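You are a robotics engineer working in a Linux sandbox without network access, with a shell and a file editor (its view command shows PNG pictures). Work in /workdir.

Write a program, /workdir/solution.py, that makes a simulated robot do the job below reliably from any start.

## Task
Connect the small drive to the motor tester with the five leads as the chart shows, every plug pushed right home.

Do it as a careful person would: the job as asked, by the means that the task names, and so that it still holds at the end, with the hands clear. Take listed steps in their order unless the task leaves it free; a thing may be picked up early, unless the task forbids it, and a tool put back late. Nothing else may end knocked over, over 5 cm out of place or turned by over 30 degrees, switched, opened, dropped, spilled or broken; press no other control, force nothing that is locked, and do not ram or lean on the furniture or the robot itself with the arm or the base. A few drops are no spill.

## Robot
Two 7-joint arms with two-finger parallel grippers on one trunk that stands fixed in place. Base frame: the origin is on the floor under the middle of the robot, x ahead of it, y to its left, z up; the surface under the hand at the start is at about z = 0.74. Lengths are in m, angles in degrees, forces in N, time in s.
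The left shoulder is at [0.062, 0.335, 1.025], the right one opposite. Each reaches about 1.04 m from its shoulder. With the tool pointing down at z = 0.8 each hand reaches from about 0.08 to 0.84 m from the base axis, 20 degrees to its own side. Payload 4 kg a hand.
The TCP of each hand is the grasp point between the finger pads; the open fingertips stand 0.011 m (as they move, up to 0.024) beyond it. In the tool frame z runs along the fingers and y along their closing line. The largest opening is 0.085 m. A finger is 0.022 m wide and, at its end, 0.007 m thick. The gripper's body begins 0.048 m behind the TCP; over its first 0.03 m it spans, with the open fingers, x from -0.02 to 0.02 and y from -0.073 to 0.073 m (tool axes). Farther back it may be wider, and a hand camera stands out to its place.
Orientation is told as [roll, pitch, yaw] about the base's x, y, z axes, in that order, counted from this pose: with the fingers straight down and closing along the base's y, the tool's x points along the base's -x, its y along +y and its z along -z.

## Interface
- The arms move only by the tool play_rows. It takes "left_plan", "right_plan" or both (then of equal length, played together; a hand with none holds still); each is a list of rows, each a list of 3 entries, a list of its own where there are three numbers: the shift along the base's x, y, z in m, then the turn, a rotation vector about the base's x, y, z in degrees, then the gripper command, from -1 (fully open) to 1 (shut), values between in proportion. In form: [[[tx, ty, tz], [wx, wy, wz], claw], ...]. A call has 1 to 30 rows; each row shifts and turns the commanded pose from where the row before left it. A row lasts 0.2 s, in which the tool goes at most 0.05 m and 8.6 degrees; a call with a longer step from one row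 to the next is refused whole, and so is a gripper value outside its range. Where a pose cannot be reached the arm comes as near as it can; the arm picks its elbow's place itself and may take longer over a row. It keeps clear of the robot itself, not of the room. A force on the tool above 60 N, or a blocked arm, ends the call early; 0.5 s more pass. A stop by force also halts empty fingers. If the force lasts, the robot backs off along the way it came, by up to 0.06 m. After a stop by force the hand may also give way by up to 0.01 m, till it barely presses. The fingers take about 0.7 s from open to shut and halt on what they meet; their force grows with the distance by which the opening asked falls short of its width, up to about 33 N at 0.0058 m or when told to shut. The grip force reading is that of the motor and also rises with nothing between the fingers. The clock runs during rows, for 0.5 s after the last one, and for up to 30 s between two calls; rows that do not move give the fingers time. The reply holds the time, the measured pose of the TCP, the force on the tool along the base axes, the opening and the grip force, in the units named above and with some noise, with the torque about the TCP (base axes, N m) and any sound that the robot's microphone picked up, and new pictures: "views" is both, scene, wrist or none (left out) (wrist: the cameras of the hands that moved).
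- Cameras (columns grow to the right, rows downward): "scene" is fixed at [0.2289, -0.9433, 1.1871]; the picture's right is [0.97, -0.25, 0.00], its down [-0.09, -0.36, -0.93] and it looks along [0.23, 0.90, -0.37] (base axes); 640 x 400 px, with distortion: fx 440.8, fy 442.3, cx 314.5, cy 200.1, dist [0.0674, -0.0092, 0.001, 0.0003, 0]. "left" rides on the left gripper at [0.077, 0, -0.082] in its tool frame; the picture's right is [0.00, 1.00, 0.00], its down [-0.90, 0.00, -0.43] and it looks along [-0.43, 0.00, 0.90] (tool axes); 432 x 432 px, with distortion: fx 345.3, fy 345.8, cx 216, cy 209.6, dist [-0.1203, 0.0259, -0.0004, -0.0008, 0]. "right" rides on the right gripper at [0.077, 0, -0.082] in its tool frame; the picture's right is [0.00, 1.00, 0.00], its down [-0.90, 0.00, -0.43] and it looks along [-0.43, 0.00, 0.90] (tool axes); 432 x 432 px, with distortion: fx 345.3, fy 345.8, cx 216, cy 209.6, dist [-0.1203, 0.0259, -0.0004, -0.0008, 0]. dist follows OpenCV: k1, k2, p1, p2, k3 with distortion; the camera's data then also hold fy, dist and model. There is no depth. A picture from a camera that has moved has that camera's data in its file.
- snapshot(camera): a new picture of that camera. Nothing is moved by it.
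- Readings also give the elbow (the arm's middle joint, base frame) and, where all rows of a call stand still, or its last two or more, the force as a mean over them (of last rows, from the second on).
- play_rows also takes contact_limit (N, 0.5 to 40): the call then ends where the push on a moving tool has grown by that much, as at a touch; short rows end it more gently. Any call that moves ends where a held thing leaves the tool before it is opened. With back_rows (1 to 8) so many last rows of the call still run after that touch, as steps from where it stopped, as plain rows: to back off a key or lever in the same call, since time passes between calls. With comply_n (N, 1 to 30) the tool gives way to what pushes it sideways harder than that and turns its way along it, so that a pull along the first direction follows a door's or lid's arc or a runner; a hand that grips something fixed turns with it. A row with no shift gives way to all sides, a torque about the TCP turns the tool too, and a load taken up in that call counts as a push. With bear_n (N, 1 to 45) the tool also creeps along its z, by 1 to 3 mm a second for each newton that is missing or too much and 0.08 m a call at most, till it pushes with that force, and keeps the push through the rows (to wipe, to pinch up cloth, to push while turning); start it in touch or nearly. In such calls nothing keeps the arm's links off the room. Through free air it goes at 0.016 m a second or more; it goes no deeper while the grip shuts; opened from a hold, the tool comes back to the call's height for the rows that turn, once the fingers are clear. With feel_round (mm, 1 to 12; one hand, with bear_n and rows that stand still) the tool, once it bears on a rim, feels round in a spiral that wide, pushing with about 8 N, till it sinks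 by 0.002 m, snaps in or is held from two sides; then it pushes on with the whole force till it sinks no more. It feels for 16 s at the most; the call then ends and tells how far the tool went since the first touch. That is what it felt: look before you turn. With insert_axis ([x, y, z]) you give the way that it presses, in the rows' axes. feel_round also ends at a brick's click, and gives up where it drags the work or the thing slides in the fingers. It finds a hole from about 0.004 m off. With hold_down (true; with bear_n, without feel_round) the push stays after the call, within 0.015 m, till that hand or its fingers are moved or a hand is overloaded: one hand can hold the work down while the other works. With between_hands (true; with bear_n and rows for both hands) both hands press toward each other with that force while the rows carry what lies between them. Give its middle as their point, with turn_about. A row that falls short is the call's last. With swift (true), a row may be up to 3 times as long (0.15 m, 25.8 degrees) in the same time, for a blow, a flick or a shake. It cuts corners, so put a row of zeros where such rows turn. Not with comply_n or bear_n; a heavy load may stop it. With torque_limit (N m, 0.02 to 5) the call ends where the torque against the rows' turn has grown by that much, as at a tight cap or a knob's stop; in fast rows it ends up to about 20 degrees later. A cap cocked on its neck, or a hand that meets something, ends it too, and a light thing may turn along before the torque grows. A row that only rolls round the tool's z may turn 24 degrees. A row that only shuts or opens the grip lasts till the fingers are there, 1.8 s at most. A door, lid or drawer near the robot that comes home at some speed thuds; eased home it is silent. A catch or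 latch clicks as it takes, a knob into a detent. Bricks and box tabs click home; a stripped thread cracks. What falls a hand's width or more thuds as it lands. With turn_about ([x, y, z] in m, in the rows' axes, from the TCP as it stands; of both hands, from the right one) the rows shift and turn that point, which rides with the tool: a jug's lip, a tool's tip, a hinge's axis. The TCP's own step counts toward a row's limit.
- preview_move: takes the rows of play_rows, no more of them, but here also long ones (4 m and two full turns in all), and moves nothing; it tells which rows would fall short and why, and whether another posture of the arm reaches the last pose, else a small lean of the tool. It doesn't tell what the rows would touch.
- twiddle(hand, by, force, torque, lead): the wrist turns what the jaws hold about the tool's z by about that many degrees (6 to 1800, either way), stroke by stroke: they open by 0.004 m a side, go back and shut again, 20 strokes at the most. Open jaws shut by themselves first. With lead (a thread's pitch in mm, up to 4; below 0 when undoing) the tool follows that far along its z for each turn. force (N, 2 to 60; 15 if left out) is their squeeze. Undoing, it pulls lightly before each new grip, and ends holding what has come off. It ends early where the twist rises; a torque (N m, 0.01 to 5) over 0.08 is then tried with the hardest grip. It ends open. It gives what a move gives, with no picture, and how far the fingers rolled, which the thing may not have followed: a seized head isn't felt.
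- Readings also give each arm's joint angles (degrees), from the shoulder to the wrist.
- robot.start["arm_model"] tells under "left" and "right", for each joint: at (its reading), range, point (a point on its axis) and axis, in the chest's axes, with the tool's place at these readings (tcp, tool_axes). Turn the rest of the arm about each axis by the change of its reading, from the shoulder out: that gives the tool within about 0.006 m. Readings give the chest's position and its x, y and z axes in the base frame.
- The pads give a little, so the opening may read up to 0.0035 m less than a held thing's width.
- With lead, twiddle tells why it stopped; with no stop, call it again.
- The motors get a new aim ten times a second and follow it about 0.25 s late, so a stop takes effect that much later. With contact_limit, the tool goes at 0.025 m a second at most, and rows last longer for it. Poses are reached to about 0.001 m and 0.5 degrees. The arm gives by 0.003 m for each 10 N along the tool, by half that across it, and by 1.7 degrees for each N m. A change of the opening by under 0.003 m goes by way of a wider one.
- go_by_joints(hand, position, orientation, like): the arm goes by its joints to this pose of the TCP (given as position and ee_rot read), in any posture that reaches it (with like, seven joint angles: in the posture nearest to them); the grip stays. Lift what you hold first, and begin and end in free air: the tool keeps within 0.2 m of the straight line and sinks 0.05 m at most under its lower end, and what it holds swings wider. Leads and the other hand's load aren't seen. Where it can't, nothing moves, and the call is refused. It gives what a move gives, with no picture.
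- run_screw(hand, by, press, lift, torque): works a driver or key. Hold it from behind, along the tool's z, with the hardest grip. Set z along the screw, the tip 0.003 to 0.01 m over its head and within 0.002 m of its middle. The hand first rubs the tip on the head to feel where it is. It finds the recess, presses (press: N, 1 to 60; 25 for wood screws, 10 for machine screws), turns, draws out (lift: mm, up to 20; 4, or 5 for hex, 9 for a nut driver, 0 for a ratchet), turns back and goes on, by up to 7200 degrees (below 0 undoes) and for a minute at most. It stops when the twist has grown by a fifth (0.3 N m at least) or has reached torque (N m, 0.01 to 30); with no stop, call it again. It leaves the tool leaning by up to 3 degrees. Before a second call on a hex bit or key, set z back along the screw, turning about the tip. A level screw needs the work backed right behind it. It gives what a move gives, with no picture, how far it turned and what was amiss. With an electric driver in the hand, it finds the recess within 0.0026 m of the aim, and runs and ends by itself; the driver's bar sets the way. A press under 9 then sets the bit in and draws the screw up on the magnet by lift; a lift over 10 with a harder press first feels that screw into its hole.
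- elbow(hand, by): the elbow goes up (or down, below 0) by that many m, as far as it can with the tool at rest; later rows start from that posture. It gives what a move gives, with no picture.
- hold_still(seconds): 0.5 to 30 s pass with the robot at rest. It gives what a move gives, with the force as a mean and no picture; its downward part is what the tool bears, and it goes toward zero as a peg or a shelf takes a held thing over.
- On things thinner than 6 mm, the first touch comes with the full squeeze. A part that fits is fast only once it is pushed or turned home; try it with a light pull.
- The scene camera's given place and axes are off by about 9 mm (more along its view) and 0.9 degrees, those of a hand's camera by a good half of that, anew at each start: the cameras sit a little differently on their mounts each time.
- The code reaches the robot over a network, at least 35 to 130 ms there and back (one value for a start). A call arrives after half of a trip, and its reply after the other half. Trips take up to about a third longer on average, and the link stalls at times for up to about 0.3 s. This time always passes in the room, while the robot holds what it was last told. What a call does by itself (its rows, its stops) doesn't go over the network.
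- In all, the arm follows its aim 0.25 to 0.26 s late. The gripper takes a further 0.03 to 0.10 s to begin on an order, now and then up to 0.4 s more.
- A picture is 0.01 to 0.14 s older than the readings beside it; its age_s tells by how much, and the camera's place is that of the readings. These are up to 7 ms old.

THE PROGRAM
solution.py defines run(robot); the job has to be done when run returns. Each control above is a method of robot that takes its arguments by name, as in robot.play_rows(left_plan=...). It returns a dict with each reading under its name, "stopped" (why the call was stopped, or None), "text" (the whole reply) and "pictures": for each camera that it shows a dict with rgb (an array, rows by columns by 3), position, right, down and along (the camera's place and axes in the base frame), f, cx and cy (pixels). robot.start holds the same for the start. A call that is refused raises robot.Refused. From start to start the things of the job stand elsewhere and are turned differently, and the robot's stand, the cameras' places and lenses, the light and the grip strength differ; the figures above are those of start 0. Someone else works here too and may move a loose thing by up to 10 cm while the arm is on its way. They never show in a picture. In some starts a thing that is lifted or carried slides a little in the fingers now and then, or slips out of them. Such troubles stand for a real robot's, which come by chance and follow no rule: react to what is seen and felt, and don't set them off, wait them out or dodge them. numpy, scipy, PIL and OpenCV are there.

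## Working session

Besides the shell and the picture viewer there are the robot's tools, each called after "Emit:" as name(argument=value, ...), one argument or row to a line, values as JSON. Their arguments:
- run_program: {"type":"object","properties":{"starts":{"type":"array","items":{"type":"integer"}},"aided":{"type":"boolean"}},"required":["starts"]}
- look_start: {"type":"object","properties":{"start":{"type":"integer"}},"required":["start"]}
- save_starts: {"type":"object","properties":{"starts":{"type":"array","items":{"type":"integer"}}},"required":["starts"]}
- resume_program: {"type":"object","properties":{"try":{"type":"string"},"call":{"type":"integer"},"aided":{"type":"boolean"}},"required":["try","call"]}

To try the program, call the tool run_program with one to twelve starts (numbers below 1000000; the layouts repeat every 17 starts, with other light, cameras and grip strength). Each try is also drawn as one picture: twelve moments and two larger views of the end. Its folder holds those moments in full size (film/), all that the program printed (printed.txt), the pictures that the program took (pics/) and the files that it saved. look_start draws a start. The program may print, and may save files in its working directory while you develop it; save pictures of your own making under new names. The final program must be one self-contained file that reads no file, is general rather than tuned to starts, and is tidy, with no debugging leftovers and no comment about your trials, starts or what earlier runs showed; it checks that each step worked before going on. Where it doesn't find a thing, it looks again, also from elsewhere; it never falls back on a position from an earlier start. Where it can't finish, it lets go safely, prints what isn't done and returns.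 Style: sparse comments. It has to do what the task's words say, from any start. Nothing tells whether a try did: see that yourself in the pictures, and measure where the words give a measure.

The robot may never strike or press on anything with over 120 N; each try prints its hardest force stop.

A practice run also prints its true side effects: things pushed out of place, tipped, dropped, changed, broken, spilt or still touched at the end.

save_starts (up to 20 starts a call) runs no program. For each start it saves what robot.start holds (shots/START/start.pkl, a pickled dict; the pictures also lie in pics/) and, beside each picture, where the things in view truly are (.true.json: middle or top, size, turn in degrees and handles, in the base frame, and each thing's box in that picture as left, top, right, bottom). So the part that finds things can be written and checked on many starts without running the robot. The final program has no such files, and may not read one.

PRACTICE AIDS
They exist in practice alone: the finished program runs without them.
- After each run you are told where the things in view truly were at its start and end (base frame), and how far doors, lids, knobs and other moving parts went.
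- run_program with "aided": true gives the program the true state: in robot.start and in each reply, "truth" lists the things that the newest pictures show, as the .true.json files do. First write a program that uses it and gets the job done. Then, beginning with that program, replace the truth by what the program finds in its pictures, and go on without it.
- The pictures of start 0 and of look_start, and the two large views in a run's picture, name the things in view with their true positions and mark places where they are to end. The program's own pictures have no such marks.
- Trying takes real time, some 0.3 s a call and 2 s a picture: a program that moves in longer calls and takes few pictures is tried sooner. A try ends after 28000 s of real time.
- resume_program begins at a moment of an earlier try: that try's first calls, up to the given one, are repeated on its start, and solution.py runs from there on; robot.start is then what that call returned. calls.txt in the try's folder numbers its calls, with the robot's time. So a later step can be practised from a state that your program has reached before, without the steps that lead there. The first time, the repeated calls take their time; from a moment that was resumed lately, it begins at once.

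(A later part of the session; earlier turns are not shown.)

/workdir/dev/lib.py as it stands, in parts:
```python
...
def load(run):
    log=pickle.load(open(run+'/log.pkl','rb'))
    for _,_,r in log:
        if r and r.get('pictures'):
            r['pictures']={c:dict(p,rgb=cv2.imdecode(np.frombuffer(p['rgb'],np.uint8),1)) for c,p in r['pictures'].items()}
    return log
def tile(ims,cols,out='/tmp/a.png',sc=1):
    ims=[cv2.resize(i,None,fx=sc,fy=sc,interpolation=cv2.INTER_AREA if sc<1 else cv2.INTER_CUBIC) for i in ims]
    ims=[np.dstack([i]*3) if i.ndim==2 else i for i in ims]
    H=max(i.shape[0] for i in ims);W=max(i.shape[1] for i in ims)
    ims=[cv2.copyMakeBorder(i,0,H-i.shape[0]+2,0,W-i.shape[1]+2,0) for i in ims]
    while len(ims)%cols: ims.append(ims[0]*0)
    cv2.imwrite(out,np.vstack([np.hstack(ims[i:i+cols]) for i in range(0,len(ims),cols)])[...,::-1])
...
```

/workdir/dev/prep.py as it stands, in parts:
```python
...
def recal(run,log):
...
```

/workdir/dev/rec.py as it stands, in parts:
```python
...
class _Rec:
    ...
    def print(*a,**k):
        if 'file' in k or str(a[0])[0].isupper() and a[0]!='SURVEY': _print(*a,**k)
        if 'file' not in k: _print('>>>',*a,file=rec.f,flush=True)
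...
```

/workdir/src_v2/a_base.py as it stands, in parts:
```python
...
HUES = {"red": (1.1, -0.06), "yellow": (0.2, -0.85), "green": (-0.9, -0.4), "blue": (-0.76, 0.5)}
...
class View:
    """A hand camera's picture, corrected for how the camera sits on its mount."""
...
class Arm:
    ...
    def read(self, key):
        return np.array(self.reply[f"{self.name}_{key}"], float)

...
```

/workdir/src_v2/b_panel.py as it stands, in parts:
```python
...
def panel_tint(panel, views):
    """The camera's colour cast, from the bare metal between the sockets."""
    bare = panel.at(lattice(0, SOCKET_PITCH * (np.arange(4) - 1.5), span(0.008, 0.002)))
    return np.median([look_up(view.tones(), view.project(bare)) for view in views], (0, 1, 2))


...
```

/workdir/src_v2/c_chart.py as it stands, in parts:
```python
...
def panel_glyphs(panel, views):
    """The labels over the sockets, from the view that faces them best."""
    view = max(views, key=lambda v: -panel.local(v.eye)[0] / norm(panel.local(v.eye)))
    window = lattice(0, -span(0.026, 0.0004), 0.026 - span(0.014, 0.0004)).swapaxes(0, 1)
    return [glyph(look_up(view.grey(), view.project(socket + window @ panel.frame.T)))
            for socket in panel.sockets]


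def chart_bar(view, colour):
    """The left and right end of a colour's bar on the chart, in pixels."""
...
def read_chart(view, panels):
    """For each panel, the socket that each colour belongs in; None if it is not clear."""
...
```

Emit:
run_program(
  starts=[34,35,36,38,40,43,46,49],
  aided=true,
)

```text
start 34: the program ran to its end; ended at 611 s after 333 calls; force stops 0; side effects: none; picture: runs/012_start34/film.png
truly, at the start (base frame, m): blue lead middle [0.313, 0.021, 0.743]; blue plug middle [0.313, 0.303, 0.747], turned 0.0 degrees; blue plug middle [0.314, -0.261, 0.747], turned -180.0 degrees; white lead middle [0.408, -0.173, 0.743]; white plug middle [0.368, 0.104, 0.747], turned 9.0 degrees; white plug middle [0.456, -0.448, 0.747], turned -169.0 degrees; red lead middle [0.46, -0.193, 0.743]; red plug middle [0.42, 0.087, 0.747], turned 6.0 degrees; red plug middle [0.501, -0.472, 0.747], turned -173.0 degrees; green lead middle [0.427, -0.073, 0.743]; green plug middle [0.394, 0.206, 0.747], turned 4.0 degrees; green plug middle [0.495, -0.346, 0.748], turned -159.0 degrees; yellow lead middle [0.482, 0.014, 0.744]; yellow plug middle [0.511, 0.294, 0.747], turned -5.0 degrees; yellow plug middle [0.416, -0.258, 0.752], turned 156.0 degrees
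truly, at the end (base frame, m): blue lead middle [0.41, -0.076, 0.766]; blue plug middle [0.546, 0.05, 0.796], turned -90.0 degrees; blue plug middle [0.546, -0.205, 0.796], turned -90.0 degrees; white lead middle [0.416, -0.178, 0.768]; white plug middle [0.543, -0.04, 0.796], turned -90.0 degrees; white plug middle [0.543, -0.34, 0.796], turned -90.0 degrees; red lead middle [0.442, -0.059, 0.766]; red plug middle [0.546, 0.14, 0.796], turned -89.0 degrees; red plug middle [0.546, -0.25, 0.796], turned -90.0 degrees; green lead middle [0.413, -0.117, 0.767]; green plug middle [0.546, 0.005, 0.796], turned -90.0 degrees; green plug middle [0.546, -0.16, 0.796], turned -90.0 degrees; yellow lead middle [0.441, -0.098, 0.766]; yellow plug middle [0.546, 0.095, 0.796], turned -90.0 degrees; yellow plug middle [0.546, -0.295, 0.796], turned -90.0 degrees
All five leads are connected as the chart shows, and every plug is home.

start 35: the program ran to its end; ended at 716 s after 370 calls; force stops 0; side effects: none; picture: runs/012_start35/film.png
truly, at the start (base frame, m): blue lead middle [0.322, -0.088, 0.743]; blue plug middle [0.31, 0.193, 0.747], turned 1.0 degrees; blue plug middle [0.338, -0.37, 0.747], turned -177.0 degrees; white lead middle [0.291, 0.027, 0.743]; white plug middle [0.303, 0.306, 0.747], turned -3.0 degrees; white plug middle [0.279, -0.252, 0.747], turned 178.0 degrees; red lead middle [0.468, 0.104, 0.743]; red plug middle [0.424, 0.382, 0.747], turned 4.0 degrees; red plug middle [0.516, -0.174, 0.747], turned -171.0 degrees; green lead middle [0.444, 0.007, 0.744]; green plug middle [0.505, 0.277, 0.747], turned -28.0 degrees; green plug middle [0.435, -0.275, 0.747], turned 179.0 degrees; yellow lead middle [0.523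, -0.069, 0.743]; yellow plug middle [0.517, 0.213, 0.747], turned 1.0 degrees; yellow plug middle [0.529, -0.35, 0.747], turned -179.0 degrees; wiring chart middle [0.843, 0.0, 0.963], turned -90.0 degrees
truly, at the end (base frame, m): blue lead middle [0.408, 0.022, 0.769]; blue plug middle [0.546, 0.15, 0.796], turned -90.0 degrees; blue plug middle [0.546, -0.105, 0.796], turned -90.0 degrees; white lead middle [0.415, -0.092, 0.769]; white plug middle [0.543, 0.06, 0.796], turned -90.0 degrees; white plug middle [0.543, -0.24, 0.796], turned -90.0 degrees; red lead middle [0.44, 0.043, 0.768]; red plug middle [0.546, 0.24, 0.796], turned -90.0 degrees; red plug middle [0.546, -0.15, 0.796], turned -90.0 degrees; green lead middle [0.402, 0.014, 0.763]; green plug middle [0.546, 0.105, 0.796], turned -90.0 degrees; green plug middle [0.546, -0.06, 0.796], turned -90.0 degrees; yellow lead middle [0.439, 0.001, 0.766]; yellow plug middle [0.546, 0.195, 0.796], turned -91.0 degrees; yellow plug middle [0.546, -0.195, 0.796], turned -90.0 degrees
All five leads are connected as the chart shows, and every plug is home.

start 36: the program ran to its end; ended at 828 s after 446 calls; force stops 0; side effects: none; picture: runs/012_start36/film.png
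truly, at the start (base frame, m): blue lead middle [0.35, -0.024, 0.743]; blue plug middle [0.365, 0.258, 0.747], turned -3.0 degrees; blue plug middle [0.335, -0.305, 0.747], turned 177.0 degrees; white lead middle [0.457, -0.234, 0.743]; white plug middle [0.439, 0.045, 0.747], turned 5.0 degrees; white plug middle [0.486, -0.512, 0.747], turned -174.0 degrees; red lead middle [0.408, -0.032, 0.743]; red plug middle [0.404, 0.248, 0.747], turned 7.0 degrees; red plug middle [0.434, -0.306, 0.747], turned -159.0 degrees; green lead middle [0.585, -0.009, 0.743]; green plug middle [0.605, 0.273, 0.747], turned -4.0 degrees; green plug middle [0.565, -0.29, 0.747], turned 176.0 degrees; yellow lead middle [0.509, -0.136, 0.744]; yellow plug middle [0.566, 0.14, 0.747], turned -12.0 degrees; yellow plug middle [0.449, -0.411, 0.748], turned 166.0 degrees
truly, at the end (base frame, m): blue lead middle [0.458, -0.076, 0.768]; blue plug middle [0.596, 0.05, 0.795], turned -90.0 degrees; blue plug middle [0.596, -0.205, 0.796], turned -90.0 degrees; white lead middle [0.467, -0.19, 0.764]; white plug middle [0.594, -0.04, 0.796], turned -90.0 degrees; white plug middle [0.593, -0.34, 0.796], turned -90.0 degrees; red lead middle [0.487, -0.056, 0.766]; red plug middle [0.595, 0.14, 0.796], turned -89.0 degrees; red plug middle [0.596, -0.249, 0.796], turned -91.0 degrees; green lead middle [0.472, -0.082, 0.769]; green plug middle [0.596, 0.005, 0.796], turned -90.0 degrees; green plug middle [0.596, -0.16, 0.796], turned 90.0 degrees; yellow lead middle [0.49, -0.098, 0.765]; yellow plug middle [0.596, 0.095, 0.796], turned -90.0 degrees; yellow plug middle [0.596, -0.295, 0.796], turned -90.0 degrees
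All five leads are connected as the chart shows, and every plug is home.

start 38: the program ran to its end; ended at 1007 s after 521 calls; force stops 0; side effects: none; picture: runs/012_start38/film.png
truly, at the start (base frame, m): blue lead middle [0.24, 0.005, 0.743]; blue plug middle [0.234, 0.287, 0.747], turned 1.0 degrees; blue plug middle [0.245, -0.277, 0.747], turned -179.0 degrees; white lead middle [0.31, 0.163, 0.743]; white plug middle [0.3, 0.442, 0.747], turned 2.0 degrees; white plug middle [0.32, -0.117, 0.747], turned -178.0 degrees; red lead middle [0.44, -0.051, 0.743]; red plug middle [0.465, 0.229, 0.747], turned -5.0 degrees; red plug middle [0.419, -0.331, 0.747], turned 176.0 degrees; green lead middle [0.449, -0.043, 0.744]; green plug middle [0.403, 0.235, 0.747], turned 7.0 degrees; green plug middle [0.49, -0.321, 0.747], turned -175.0 degrees; yellow lead middle [0.38, 0.09, 0.743]; yellow plug middle [0.389, 0.371, 0.747], turned -2.0 degrees; yellow plug middle [0.371, -0.192, 0.747], turned 178.0 degrees; wiring chart middle [0.793, 0.05, 0.963], turned -90.0 degrees
truly, at the end (base frame, m): blue lead middle [0.357, 0.073, 0.772]; blue plug middle [0.496, 0.2, 0.796], turned -90.0 degrees; blue plug middle [0.496, -0.055, 0.796], turned -90.0 degrees; white lead middle [0.364, -0.037, 0.773]; white plug middle [0.493, 0.11, 0.796], turned -90.0 degrees; white plug middle [0.493, -0.19, 0.797], turned -90.0 degrees; red lead middle [0.413, 0.078, 0.769]; red plug middle [0.495, 0.29, 0.796], turned 90.0 degrees; red plug middle [0.496, -0.1, 0.796], turned -90.0 degrees; green lead middle [0.353, 0.056, 0.766]; green plug middle [0.496, 0.155, 0.796], turned -90.0 degrees; green plug middle [0.496, -0.01, 0.796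], turned -90.0 degrees; yellow lead middle [0.392, 0.049, 0.765]; yellow plug middle [0.496, 0.245, 0.796], turned -90.0 degrees; yellow plug middle [0.496, -0.145, 0.796], turned -90.0 degrees
All five leads are connected as the chart shows, and every plug is home.

start 40: the program ran to its end; ended at 819 s after 413 calls; force stops 0; side effects: none; picture: runs/012_start40/film.png
truly, at the start (base frame, m): blue lead middle [0.334, 0.004, 0.743]; blue plug middle [0.322, 0.286, 0.747], turned 2.0 degrees; blue plug middle [0.346, -0.278, 0.747], turned -178.0 degrees; white lead middle [0.542, -0.092, 0.744]; white plug middle [0.585, 0.181, 0.747], turned 3.0 degrees; white plug middle [0.469, -0.36, 0.747], turned 169.0 degrees; red lead middle [0.514, 0.132, 0.746]; red plug middle [0.508, 0.412, 0.747], turned -5.0 degrees; red plug middle [0.574, -0.142, 0.748], turned -170.0 degrees; green lead middle [0.517, 0.08, 0.743]; green plug middle [0.584, 0.352, 0.747], turned -8.0 degrees; green plug middle [0.483, -0.191, 0.747], turned -170.0 degrees; yellow lead middle [0.52, 0.071, 0.747]; yellow plug middle [0.484, 0.35, 0.747], turned 5.0 degrees; yellow plug middle [0.554, -0.205, 0.748], turned 176.0 degrees
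truly, at the end (base frame, m): blue lead middle [0.459, 0.075, 0.767]; blue plug middle [0.596, 0.2, 0.796], turned -90.0 degrees; blue plug middle [0.596, -0.055, 0.796], turned -90.0 degrees; white lead middle [0.478, -0.049, 0.765]; white plug middle [0.593, 0.11, 0.796], turned -90.0 degrees; white plug middle [0.593, -0.19, 0.796], turned -90.0 degrees; red lead middle [0.494, 0.095, 0.767]; red plug middle [0.596, 0.29, 0.796], turned -89.0 degrees; red plug middle [0.596, -0.1, 0.796], turned -90.0 degrees; green lead middle [0.467, 0.021, 0.768]; green plug middle [0.596, 0.155, 0.796], turned -90.0 degrees; green plug middle [0.596, -0.01, 0.796], turned -90.0 degrees; yellow lead middle [0.491, 0.05, 0.765]; yellow plug middle [0.596, 0.245, 0.796], turned -89.0 degrees; yellow plug middle [0.596, -0.145, 0.796], turned -90.0 degrees
All five leads are connected as the chart shows, and every plug is home.

start 43: the program ran to its end; ended at 1580 s after 877 calls; force stops 0; side effects: none; picture: runs/012_start43/film.png
truly, at the start (base frame, m): blue lead middle [0.351, -0.096, 0.743]; blue plug middle [0.353, 0.186, 0.747], turned 0.0 degrees; blue plug middle [0.35, -0.378, 0.747], turned 180.0 degrees; white lead middle [0.407, -0.143, 0.743]; white plug middle [0.402, 0.137, 0.747], turned 1.0 degrees; white plug middle [0.412, -0.422, 0.747], turned -179.0 degrees; red lead middle [0.452, -0.037, 0.743]; red plug middle [0.481, 0.244, 0.747], turned -6.0 degrees; red plug middle [0.424, -0.317, 0.747], turned 174.0 degrees; green lead middle [0.49, -0.185, 0.743]; green plug middle [0.49, 0.097, 0.747], turned 0.0 degrees; green plug middle [0.489, -0.467, 0.747], turned 180.0 degrees; yellow lead middle [0.593, -0.113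, 0.743]; yellow plug middle [0.587, 0.169, 0.747], turned 1.0 degrees; yellow plug middle [0.598, -0.395, 0.747], turned -179.0 degrees; wiring chart middle [0.893, -0.15, 0.963], turned -90.0 degrees
truly, at the end (base frame, m): blue lead middle [0.351, -0.096, 0.743]; blue plug middle [0.353, 0.186, 0.747], turned 0.0 degrees; blue plug middle [0.35, -0.378, 0.747], turned 180.0 degrees; white lead middle [0.401, -0.142, 0.743]; white plug middle [0.4, 0.136, 0.747], turned -7.0 degrees; white plug middle [0.412, -0.421, 0.747], turned -179.0 degrees; red lead middle [0.456, -0.116, 0.754]; red plug middle [0.454, 0.155, 0.747], turned -9.0 degrees; red plug middle [0.596, -0.3, 0.796], turned -90.0 degrees; green lead middle [0.509, -0.05, 0.761]; green plug middle [0.596, -0.044, 0.796], turned -91.0 degrees; green plug middle [0.584, -0.145, 0.748], turned -131.0 degrees; yellow lead middle [0.481, -0.029, 0.759]; yellow plug middle [0.596, 0.045, 0.796], turned -90.0 degrees; yellow plug middle [0.579, -0.209, 0.747], turned -168.0 degrees
Not finished: too many attempts failed. Not plugged in: red at the tester, yellow at the drive, green at the drive, blue at the tester, blue at the drive, white at the tester, white at the drive.

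start 46: the program ran to its end; ended at 151 s after 57 calls; force stops 0; side effects: none; picture: runs/012_start46/film.png
truly, at the start (base frame, m): blue lead middle [0.321, -0.05, 0.743]; blue plug middle [0.324, 0.232, 0.747], turned -1.0 degrees; blue plug middle [0.318, -0.332, 0.747], turned 179.0 degrees; white lead middle [0.344, -0.131, 0.743]; white plug middle [0.352, 0.148, 0.747], turned -2.0 degrees; white plug middle [0.336, -0.41, 0.747], turned 178.0 degrees; red lead middle [0.392, 0.051, 0.743]; red plug middle [0.392, 0.333, 0.747], turned 0.0 degrees; red plug middle [0.393, -0.231, 0.747], turned -180.0 degrees; green lead middle [0.487, -0.063, 0.743]; green plug middle [0.443, 0.214, 0.747], turned 10.0 degrees; green plug middle [0.546, -0.337, 0.747], turned -173.0 degrees; yellow lead middle [0.536, 0.054, 0.744]; yellow plug middle [0.59, 0.331, 0.747], turned -12.0 degrees; yellow plug middle [0.462, -0.217, 0.748], turned 160.0 degrees
truly, at the end (base frame, m): blue lead middle [0.321, -0.05, 0.743]; blue plug middle [0.318, -0.332, 0.747], turned 179.0 degrees; white lead middle [0.344, -0.131, 0.743]; white plug middle [0.352, 0.148, 0.747], turned -2.0 degrees; white plug middle [0.336, -0.41, 0.747], turned 178.0 degrees; red lead middle [0.392, 0.051, 0.743]; red plug middle [0.393, -0.231, 0.747], turned -180.0 degrees; green lead middle [0.487, -0.063, 0.743]; green plug middle [0.443, 0.214, 0.747], turned 10.0 degrees; green plug middle [0.546, -0.337, 0.747], turned -173.0 degrees; yellow lead middle [0.536, 0.054, 0.744]; yellow plug middle [0.59, 0.331, 0.747], turned -12.0 degrees; yellow plug middle [0.462, -0.217, 0.748], turned 160.0 degrees
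Not finished: the chart could not be read. Not plugged in: red at the tester, red at the drive, yellow at the tester, yellow at the drive, green at the tester, green at the drive, blue at the tester, blue at the drive, white at the tester, white at the drive.

start 49: the program ran to its end; ended at 824 s after 394 calls; force stops 0; side effects: none; picture: runs/012_start49/film.png
truly, at the start (base frame, m): blue lead middle [0.474, -0.011, 0.744]; blue plug middle [0.426, 0.266, 0.747], turned 10.0 degrees; blue plug middle [0.519, -0.289, 0.748], turned -175.0 degrees; white lead middle [0.54, -0.066, 0.743]; white plug middle [0.596, 0.206, 0.747], turned -10.0 degrees; white plug middle [0.47, -0.335, 0.747], turned 168.0 degrees; red lead middle [0.505, -0.009, 0.745]; red plug middle [0.487, 0.271, 0.747], turned 4.0 degrees; red plug middle [0.562, -0.283, 0.747], turned -159.0 degrees; green lead middle [0.556, -0.112, 0.75]; green plug middle [0.566, 0.158, 0.748], turned 14.0 degrees; green plug middle [0.551, -0.377, 0.749], turned -151.0 degrees; yellow lead middle [0.637, -0.063, 0.743]; yellow plug middle [0.64, 0.219, 0.747], turned -1.0 degrees; yellow plug middle [0.633, -0.345, 0.747], turned 179.0 degrees
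truly, at the end (base frame, m): blue lead middle [0.515, -0.103, 0.765]; blue plug middle [0.646, 0.05, 0.796], turned -90.0 degrees; blue plug middle [0.646, -0.205, 0.796], turned -89.0 degrees; white lead middle [0.53, -0.16, 0.764]; white plug middle [0.643, -0.04, 0.796], turned -90.0 degrees; white plug middle [0.643, -0.34, 0.795], turned -90.0 degrees; red lead middle [0.542, -0.062, 0.768]; red plug middle [0.646, 0.14, 0.796], turned -90.0 degrees; red plug middle [0.646, -0.25, 0.796], turned -71.0 degrees; green lead middle [0.516, -0.116, 0.77]; green plug middle [0.646, 0.005, 0.796], turned -90.0 degrees; green plug middle [0.646, -0.16, 0.796], turned -90.0 degrees; yellow lead middle [0.54, -0.106, 0.769]; yellow plug middle [0.646, 0.095, 0.796], turned -90.0 degrees; yellow plug middle [0.646, -0.295, 0.796], turned -90.0 degrees
All five leads are connected as the chart shows, and every plug is home.
```

```bash
cd /workdir; cat > dev/odd.sh <<'E'
# rounds that were not plain
cd /workdir; python3 dev/sum.py "$@" | sed -E 's/<All five.*/OK/; s/ p-?[0-9]+//g; s/<inject ([0-9]+) ([0-9]+) [0-9.]+>/INJ\1:\2/; s/ THUD INJ/ INJ/; s/\.{10} OK/\nOK/' | grep -vE '^[0-9]+ [a-z]+[01]( w0\.../0.00)? h[0-9.]+/[0-9]\.[0-9] d-?[0-9.]+( \*)?( d[0-9.]+)?( \*)? s-?[0-9.]+$' | awk '/DRAG [01]\.[0-9]$/ && !/miss/ {next} /^$/ {next} /^==/ {printf "\n"} {printf "%s | ", $0}'; echo
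E
sh dev/odd.sh runs/012*; python3 dev/lib.py runs/012_start46 17 21 4 1
```

```text
== runs/012_start34 | 4 green0 INJ3:5 <pick failed 0.0005 0.0066 0.0 0.8329> | 6 green0 INJ3:5 <pick failed 0.0008 0.0069 0.0 0.833> | 10 blue1 INJ8:11 | 11 miss blue 1 | 12 blue1 DRAG 3.0 | 13 blue1 INJ4:6 | 14 blue1 DRAG 3.2 | 15 miss white 0 | 17 miss white 0 | OK | 
== runs/012_start35 | 3 red1 DRAG 2.5 | 5 green0 INJ3:5 <pick failed -0.0009 0.0069 0.0 0.834> | 10 red0 INJ10:15 | 13 white0 INJ11:17 | 15 white1 INJ12:13 | 20 white0 w0.05/0.00 <pick failed -0.0005 -0.0022 0.0226 0.7786> | OK | 
== runs/012_start36 | 11 white0 INJ15:16 | 12 white0 DRAG 2.5 | 14 blue0 INJ10:14 | 17 miss  BAD blue 0 0.5011 0.0709 0.7467 blue1 h0.72/2.4 d6.1 * s-4.3 | 18 miss  BAD blue 0 0.5011 0.0709 0.7467 blue0 w0.11/0.00 h0.71/1.8 | 19 miss  BAD blue 0 0.4981 0.0709 0.7467 blue0 w0.26/0.00 INJ2:4 <pick failed -0.0001 0.0062 0.0002 0.833> | 20 miss  BAD blue 0 0.5051 0.0859 0.7467 blue0 w0.10/0.00 h0.75/6.4 INJ3:6 | 22 blue0 h0.76/7.4 | 23 blue0 h0.76/7.0 | 24 blue0 h0.73/10.6 | 26 blue0 h0.76/15.0 d6.8 * s-3.8......... cw0.6 OK | 
== runs/012_start38 | 7 red0 DRAG 2.7 | 8 red1 INJ6:15 | 9 miss blue 1 | 10 red1 INJ5:5 <pick failed 0.0005 0.0082 0.0 0.8795> | 15 green0 w0.24/0.00 INJ2:14 | 16 green0 w0.00/0.20 <ahead [0.045 0.    0.   ]> INJ11:13 | 17 miss  BAD green 0 0.4664 0.1898 0.7464 green0 DRAG 0.5 | 18 miss  BAD green 0 0.4304 0.1938 0.7464 green0 h0.65/7.0 | 19 miss  BAD green 0 0.4324 0.1928 0.7464 green0 w0.09/0.00 h0.70/5.1 | 20 miss  BAD green 0 0.4314 0.1918 0.7464 green0 w0.09/0.00 h0.68/2.1 | 21 miss  BAD green 0 0.4314 0.1918 0.7464 green0 DRAG 0.8 | 22 miss  BAD green 0 0.4044 0.1688 0.7464 green0 w0.02/0.00 h0.70/6.1 | 23 miss  BAD green 0 0.4034 0.1708 0.7464 green0 h0.68/5.3 | 24 miss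  BAD green 0 0.4044 0.1718 0.7464 green0 h0.69/4.3 | 25 miss  BAD green 0 0.4034 0.1728 0.7464 green0 DRAG 1.4 | OK | 
== runs/012_start40 | 1 yellow1 DRAG 3.7 | 13 miss white 0 | 15 miss white 0 | 17 miss white 0 | 18 white1 INJ8:15 | 19 miss white 0 | 20 miss  BAD white 0 0.5191 0.2276 0.7473 white0 w0.09/0.00 <pick failed 3.3125e-05 0.0006 0.0233 0.7711> | 21 miss white 0 | 22 miss  BAD white 0 0.5161 0.2246 0.7473 white1 INJ3:12 | 23 miss  BAD white 0 0.5081 0.1786 0.7473 white1 INJ5:11 | 28 white1 INJ9:15 | OK | 
== runs/012_start43 | 1 miss red 0 red 1 green 0 green 1 blue 0 blue 1 white 0 white 1 | 2 miss red 0 red 1 green 0 green 1 blue 0 blue 1 white 0 white 1 | 3 miss red 0 red 1 green 0 green 1 blue 0 blue 1 white 0 white 1 | 4 miss red 0 red 1 green 0 green 1 blue 0 blue 1 white 0 white 1 yellow0 DRAG 1.0 | 5 miss red 0 red 1 green 0 green 1 blue 0 blue 1 white 0 white 1 | 6 miss red 0 red 1 green 0 green 1 blue 0 blue 1 white 0 white 1 | 7 miss red 0 red 1 green 0 green 1 blue 0 blue 1 white 0 white 1 | 8 miss red 0 red 1 green 0 green 1 blue 0 blue 1 white 0 white 1 yellow1 DRAG 6.0 | 9 miss red 0 red 1 green 0 green 1 blue 0 blue 1 white 0 white 1 | 10 miss red 0 red 1 green 0 green 1 blue 0 blue 1 white 0 white 1 | 11 miss red 0 red 1 green 0 green 1 blue 0 blue 1 white 0 white 1 | 12 miss red 0 red 1 green 0 green 1 blue 0 blue 1 white 0 white 1 yellow1 DRAG 5.8 | 13 miss red 0 red 1 green 0 green 1 blue 0 blue 1 white 0 white 1 | 14 miss red 0 red 1 green 0 green 1 blue 0 blue 1 white 0 white 1 | 15 miss red 0 red 1 green 0 green 1 blue 0 blue 1 white 0 white 1 | 16 miss red 0 red 1 green 0 green 1 blue 0 blue 1 white 0 white 1 yellow1 DRAG 6.2 | 17 miss red 0 red 1 green 0 green 1 blue 0 blue 1 white 0 white 1 | 18 miss red 0 red 1 green 0 green 1 blue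 0 blue 1 white 0 white 1 | 19 miss red 0 red 1 green 0 green 1 blue 0 blue 1 white 0 white 1 | 20 miss red 0 red 1 green 0 green 1 blue 0 blue 1 white 0 white 1 yellow0 INJ9:19 | 21 miss red 0 red 1 green 0 green 1 blue 0 blue 1 white 0 white 1 | 22 miss red 0 red 1 green 0 green 1 blue 0 blue 1 white 0 white 1 | 23 miss red 0 red 1 green 0 green 1 blue 0 blue 1 white 0 white 1 BAD yellow 0 0.4998 0.2427 0.7471 | 24 miss red 0 red 1 green 0 green 1 blue 0 blue 1 white 0 white 1 BAD yellow 0 0.4998 0.2427 0.7471 yellow0 h0.87/3.9 d1.1 d12.2 s3.4 * s-1.2 | 25 miss red 0 red 1 green 0 green 1 blue 0 blue 1 white 0 white 1 | 26 miss red 0 red 1 green 0 green 1 blue 0 blue 1 white 0 white 1 | 27 miss red 0 red 1 green 0 green 1 blue 0 blue 1 white 0 white 1 | 28 miss red 0 red 1 green 0 green 1 blue 0 blue 1 white 0 white 1 yellow1 DRAG 5.8 | 29 miss red 0 red 1 green 0 green 1 blue 0 blue 1 white 0 white 1 | 30 miss red 0 red 1 green 0 green 1 blue 0 blue 1 white 0 white 1 | 31 miss red 0 red 1 green 0 green 1 blue 0 blue 1 white 0 white 1 | 32 miss red 0 red 1 green 0 green 1 blue 0 blue 1 white 0 white 1 yellow1 DRAG 5.9 | 33 miss red 0 red 1 green 0 green 1 blue 0 blue 1 white 0 white 1 | 34 miss red 0 red 1 green 0 green 1 blue 0 blue 1 white 0 white 1 | 35 miss red 0 red 1 green 0 green 1 blue 0 blue 1 white 0 white 1 | 36 miss red 0 red 1 green 0 green 1 blue 0 blue 1 white 0 white 1 yellow1 DRAG 6.2 | 37 miss red 0 red 1 green 0 green 1 blue 0 blue 1 white 0 white 1 | 38 miss red 0 red 1 green 0 green 1 blue 0 blue 1 white 0 white 1 | 39 miss red 0 red 1 green 0 green 1 blue 0 blue 1 white 0 white 1 | 40 miss red 0 red 1 green 0 green 1 blue 0 blue 1 white 0 white 1 yellow1 DRAG 6.3 | 41 miss red 0 red 1 green 0 green 1 blue 0 blue 1 white 0 white 1 | 42 miss red 0 red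 1 green 0 green 1 blue 0 blue 1 white 0 white 1 | 43 miss red 0 red 1 green 0 green 1 blue 0 blue 1 white 0 white 1 | 44 miss red 0 red 1 green 0 green 1 blue 0 blue 1 white 0 white 1 yellow1 DRAG 6.2 | 45 miss red 0 red 1 green 0 green 1 blue 0 blue 1 white 0 white 1 | 46 miss red 0 red 1 green 0 green 1 blue 0 blue 1 white 0 white 1 | 47 miss red 0 red 1 green 0 green 1 blue 0 blue 1 white 0 white 1 | 48 miss red 0 red 1 green 0 green 1 blue 0 blue 1 white 0 white 1 yellow1 DRAG 5.5 | 49 miss red 0 red 1 green 0 green 1 blue 0 blue 1 white 0 white 1 | 50 miss red 0 red 1 green 1 blue 0 blue 1 white 0 white 1 BAD green 0 0.4988 0.0997 0.7471 | 51 miss red 0 red 1 green 1 blue 0 blue 1 white 0 white 1 BAD green 0 0.4988 0.0997 0.7471 | 52 miss red 0 red 1 green 1 blue 0 blue 1 white 0 white 1 BAD green 0 0.5008 0.0967 0.7471 green0 h0.73/1.1 d5.9 * s-0.2 | 53 miss red 0 red 1 green 1 blue 0 blue 1 white 0 white 1 | 54 miss red 0 red 1 blue 0 blue 1 white 0 white 1 BAD green 1  0.5938 -0.0733  0.7471 | 55 miss red 0 red 1 blue 0 blue 1 white 0 white 1 BAD green 1  0.5938 -0.0733  0.7471 | 56 miss red 0 red 1 blue 0 blue 1 white 0 white 1 BAD green 1  0.5938 -0.0733  0.7471 yellow1 DRAG 6.3 | 57 miss red 0 red 1 blue 0 blue 1 white 0 white 1 | 58 miss red 0 red 1 blue 0 blue 1 white 0 white 1 | 59 miss red 0 red 1 blue 0 blue 1 white 0 white 1 | 60 miss red 0 red 1 blue 0 blue 1 white 0 white 1 yellow1 DRAG 5.0 | 61 miss red 0 blue 0 blue 1 white 0 white 1 | 62 miss red 0 blue 0 blue 1 white 0 white 1 | 63 miss red 0 blue 0 blue 1 white 0 white 1 | 64 miss red 0 blue 0 blue 1 white 0 white 1 green1 DRAG 5.8 | 65 miss red 0 blue 0 blue 1 white 0 white 1 | 66 miss red 0 blue 0 blue 1 white 0 white 1 | 67 miss red 0 blue 0 blue 1 white 0 white 1 | 68 miss red 0 blue 0 blue 1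 white 0 white 1 green1 DRAG 6.3 | 69 miss red 0 blue 0 blue 1 white 0 white 1 | 70 miss red 0 blue 0 blue 1 white 0 white 1 | 71 miss red 0 blue 0 blue 1 white 0 white 1 | 72 miss red 0 blue 0 blue 1 white 0 white 1 red1 DRAG 6.7 | 73 miss red 0 blue 0 blue 1 white 0 white 1 | 74 miss red 0 blue 0 blue 1 white 0 white 1 | 75 miss red 0 blue 0 blue 1 white 0 white 1 | 76 miss red 0 blue 0 blue 1 white 0 white 1 green1 DRAG 2.3 | 77 miss red 0 blue 0 blue 1 white 0 white 1 | 78 miss red 0 blue 0 blue 1 white 0 white 1 | 79 miss red 0 blue 0 blue 1 white 0 white 1 | 80 miss red 0 blue 0 blue 1 white 0 white 1 yellow1 DRAG 6.8 | 81 miss red 0 blue 0 blue 1 white 0 white 1 | 82 miss red 0 blue 0 blue 1 white 0 white 1 | 83 miss red 0 blue 0 blue 1 white 0 white 1 | 84 miss red 0 blue 0 blue 1 white 0 white 1 red1 w0.34/0.01 INJ5:5 <pick failed -0.0009 0.0019 0.0 0.88> | 85 miss red 0 red 1 blue 0 blue 1 white 0 white 1 | 86 miss red 0 blue 0 blue 1 white 0 white 1 | 87 miss red 0 blue 0 blue 1 white 0 white 1 | 88 miss red 0 blue 0 blue 1 white 0 white 1 red1 h0.68/4.2 d7.6 * s-1.5 | 89 miss red 0 blue 0 blue 1 white 0 white 1 | 90 miss red 0 blue 0 blue 1 white 0 white 1 | 91 miss red 0 blue 0 blue 1 white 0 white 1 | 92 miss blue 0 blue 1 white 0 white 1 BAD red 0  0.5448 -0.2753  0.7471 red0 DRAG 10.9 | 93 miss red 0 blue 0 blue 1 white 0 white 1 | 94 miss red 0 blue 0 blue 1 white 0 white 1 | 95 miss red 0 blue 0 blue 1 white 0 white 1 | 96 miss red 0 blue 0 blue 1 white 0 white 1 yellow1 DRAG 7.9 | 97 miss red 0 blue 0 blue 1 white 0 white 1 | 98 miss red 0 blue 0 blue 1 white 0 white 1 | 99 miss red 0 blue 0 blue 1 white 0 white 1 | 100 miss red 0 blue 0 blue 1 white 0 white 1 green1 DRAG 5.8 | 101 miss red 0 blue 0 blue 1 white 0 white 1 | 102 miss red 0 blue 0 blue 1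 white 0 white 1 | 103 miss red 0 blue 0 blue 1 white 0 white 1 | 104 miss red 0 blue 0 blue 1 white 0 white 1 yellow1 DRAG 12.7 | 105 miss red 0 blue 0 blue 1 white 0 white 1 BAD yellow 1  0.5958 -0.2693  0.7471 | 106 miss red 0 blue 0 blue 1 white 0 white 1 BAD yellow 1  0.5958 -0.2693  0.7471 | 107 miss red 0 blue 0 blue 1 white 0 white 1 | 108 miss red 0 blue 0 blue 1 white 0 white 1 green1 DRAG 8.9 | 109 miss red 0 blue 0 blue 1 white 0 white 1 | 110 miss red 0 blue 0 blue 1 white 0 white 1 | 111 miss red 0 blue 0 blue 1 white 0 white 1 | 112 miss red 0 blue 0 blue 1 white 0 white 1 green1 DRAG 9.5 | 113 miss red 0 blue 0 blue 1 white 0 white 1 | 114 miss red 0 blue 0 blue 1 white 0 white 1 | 115 miss red 0 blue 0 blue 1 white 0 white 1 | 116 miss red 0 blue 0 blue 1 white 0 white 1 yellow1 DRAG 6.7 | 117 miss red 0 blue 0 blue 1 white 0 white 1 | 118 miss red 0 blue 0 blue 1 white 0 white 1 | 119 miss red 0 blue 0 blue 1 white 0 white 1 | 120 miss red 0 blue 0 blue 1 white 0 white 1 yellow1 DRAG 7.0 | 121 miss red 0 blue 0 blue 1 white 0 white 1 | 122 miss red 0 blue 0 blue 1 white 0 white 1 | 123 miss red 0 blue 0 blue 1 white 0 white 1 | 124 miss red 0 blue 0 blue 1 white 0 white 1 green1 DRAG 11.8 | 125 miss red 0 blue 0 blue 1 white 0 white 1 | 126 miss red 0 blue 0 blue 1 white 0 white 1 | 127 miss red 0 blue 0 blue 1 white 0 white 1 | 128 miss red 0 blue 0 blue 1 white 0 white 1 green1 DRAG 7.0 | 129 miss red 0 blue 0 blue 1 white 0 white 1 | 130 miss red 0 blue 0 blue 1 white 0 white 1 | 131 miss red 0 blue 0 blue 1 white 0 white 1 | 132 miss red 0 blue 0 blue 1 white 0 white 1 green1 DRAG 7.0 | 133 miss red 0 blue 0 blue 1 white 0 white 1 | 134 miss red 0 blue 0 blue 1 white 0 white 1 | 135 miss red 0 blue 0 blue 1 white 0 white 1 | 136 miss red 0 blue 0 blue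 1 white 0 white 1 green1 DRAG 7.1 | 137 miss red 0 blue 0 blue 1 white 0 white 1 | 138 miss red 0 blue 0 blue 1 white 0 white 1 | 139 miss red 0 blue 0 blue 1 white 0 white 1 | 140 miss red 0 blue 0 blue 1 white 0 white 1 green1 INJ19:19 | 141 miss red 0 blue 0 blue 1 white 0 white 1 | 142 miss red 0 blue 0 blue 1 white 0 white 1 | 143 miss red 0 blue 0 blue 1 white 0 white 1 | 144 miss red 0 blue 0 blue 1 white 0 white 1 yellow1 DRAG 12.9 <Not finished: too many attempts failed. Not plugged in: red at the tes> | 
== runs/012_start46 |  <Not finished: the chart could not be read. Not plugged in: red at the > | 
== runs/012_start49 | 1 miss blue 1 | 2 miss blue 1 | 3 miss blue 1 | 4 miss  BAD blue 1  0.5094 -0.1899  0.747  white0 DRAG 2.8 | 6 yellow0 DRAG 3.2 | 7 green1 INJ4:15 | 9 yellow0 w0.01/0.00 INJ7:18 | 12 yellow0 INJ14:14 | 14 yellow0 INJ8:11 | 18 green0 w0.21/0.00 <pick failed -0.0004 0.0001 0.0216 0.7713> | 19 green0 w0.16/0.00 <pick failed -0.0009 0.0009 0.0208 0.7705> | 22 green0 DRAG 5.3 | OK | 
```

View /tmp/a.png

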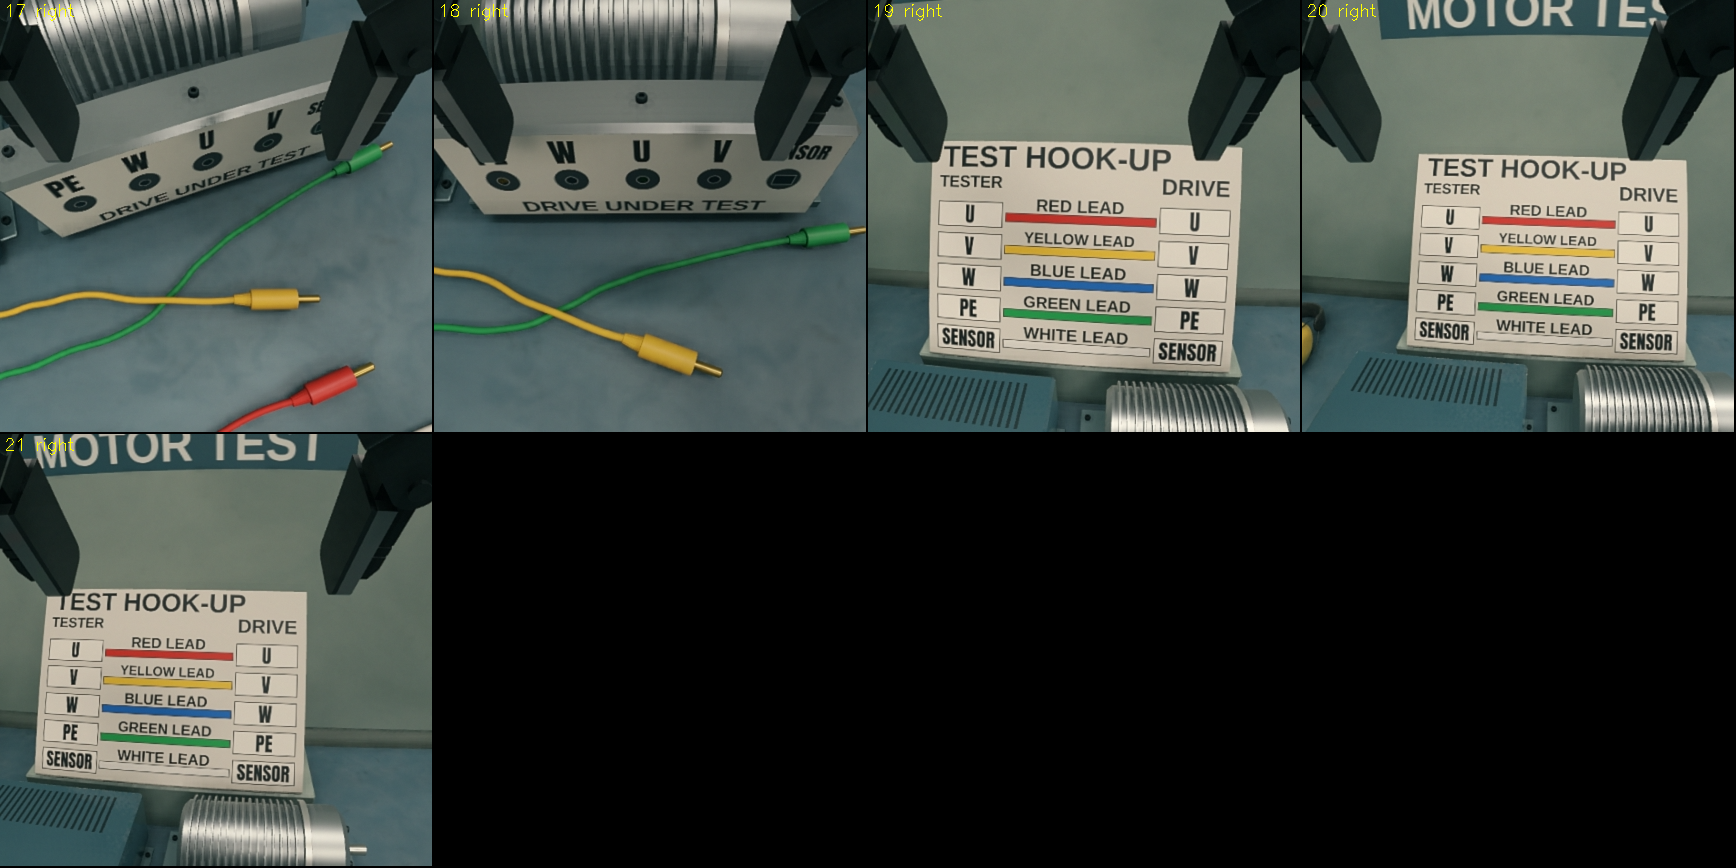

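```bash
cd /workdir && sed -i 's/; echo$/ | cut -c1-1500; echo/' dev/odd.sh; grep -h "SURVEY 1 " runs/012_start43/moves.txt | cut -c1-40; cat > dev/t_chart.py <<'E'
exec(open('/workdir/dev/prep.py').read())
W=[dict(red=0,yellow=1,blue=2,green=3,white=4),dict(green=0,blue=1,red=2,yellow=3,white=4)]
_g=glyph; P=[]
def glyph(p): r=_g(p); P.append((p,r)); return r
for run in sys.argv[1:]:
    log=load(run)[:24]; C=recal(run,log); P.clear()
    for h,(pn,m,vs) in C.items(): pn.glyphs=panel_glyphs(pn,vs)
    pn,m,vs=C['right']; t=panel_tint(pn,vs)
    pic=[r['pictures']['right'] for n,k,r in log[1:] if r and 'right' in (r.get('pictures') or {}) and n=='play_rows' and r['right_ee_rot'][1]<-30 and r['right_position'][2]>1.0][0]
    v=View(pic,m,t); w=read_chart(v,[C['left'][0],pn]); G=[g for _,g in P]
    print(run,w==W,[chart_bar(v,c) is not None for c in HUES].count(False),[i for i,g in enumerate(G) if g is None],end=' ')
    if len(G)>=14 and None not in G:
        for e in range((len(G)-10)//4):
            fit=np.array([[a[0]@b[0]-0.5*abs(a[1]-b[1]) for b in G[5*e:5*e+5]] for a in G[10+4*e:14+4*e]]); print(fit[range(4),[W[e][c] for c in HUES]].round(2),end='')
    print()
tile([np.uint8(p) for p,_ in P],5,sc=1.5)
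E
python3 dev/t_chart.py runs/012_start46
```

```text
>>> SURVEY 1 edge 0.12 missing [('red', 
runs/012_start46 False 0 [2] 
```

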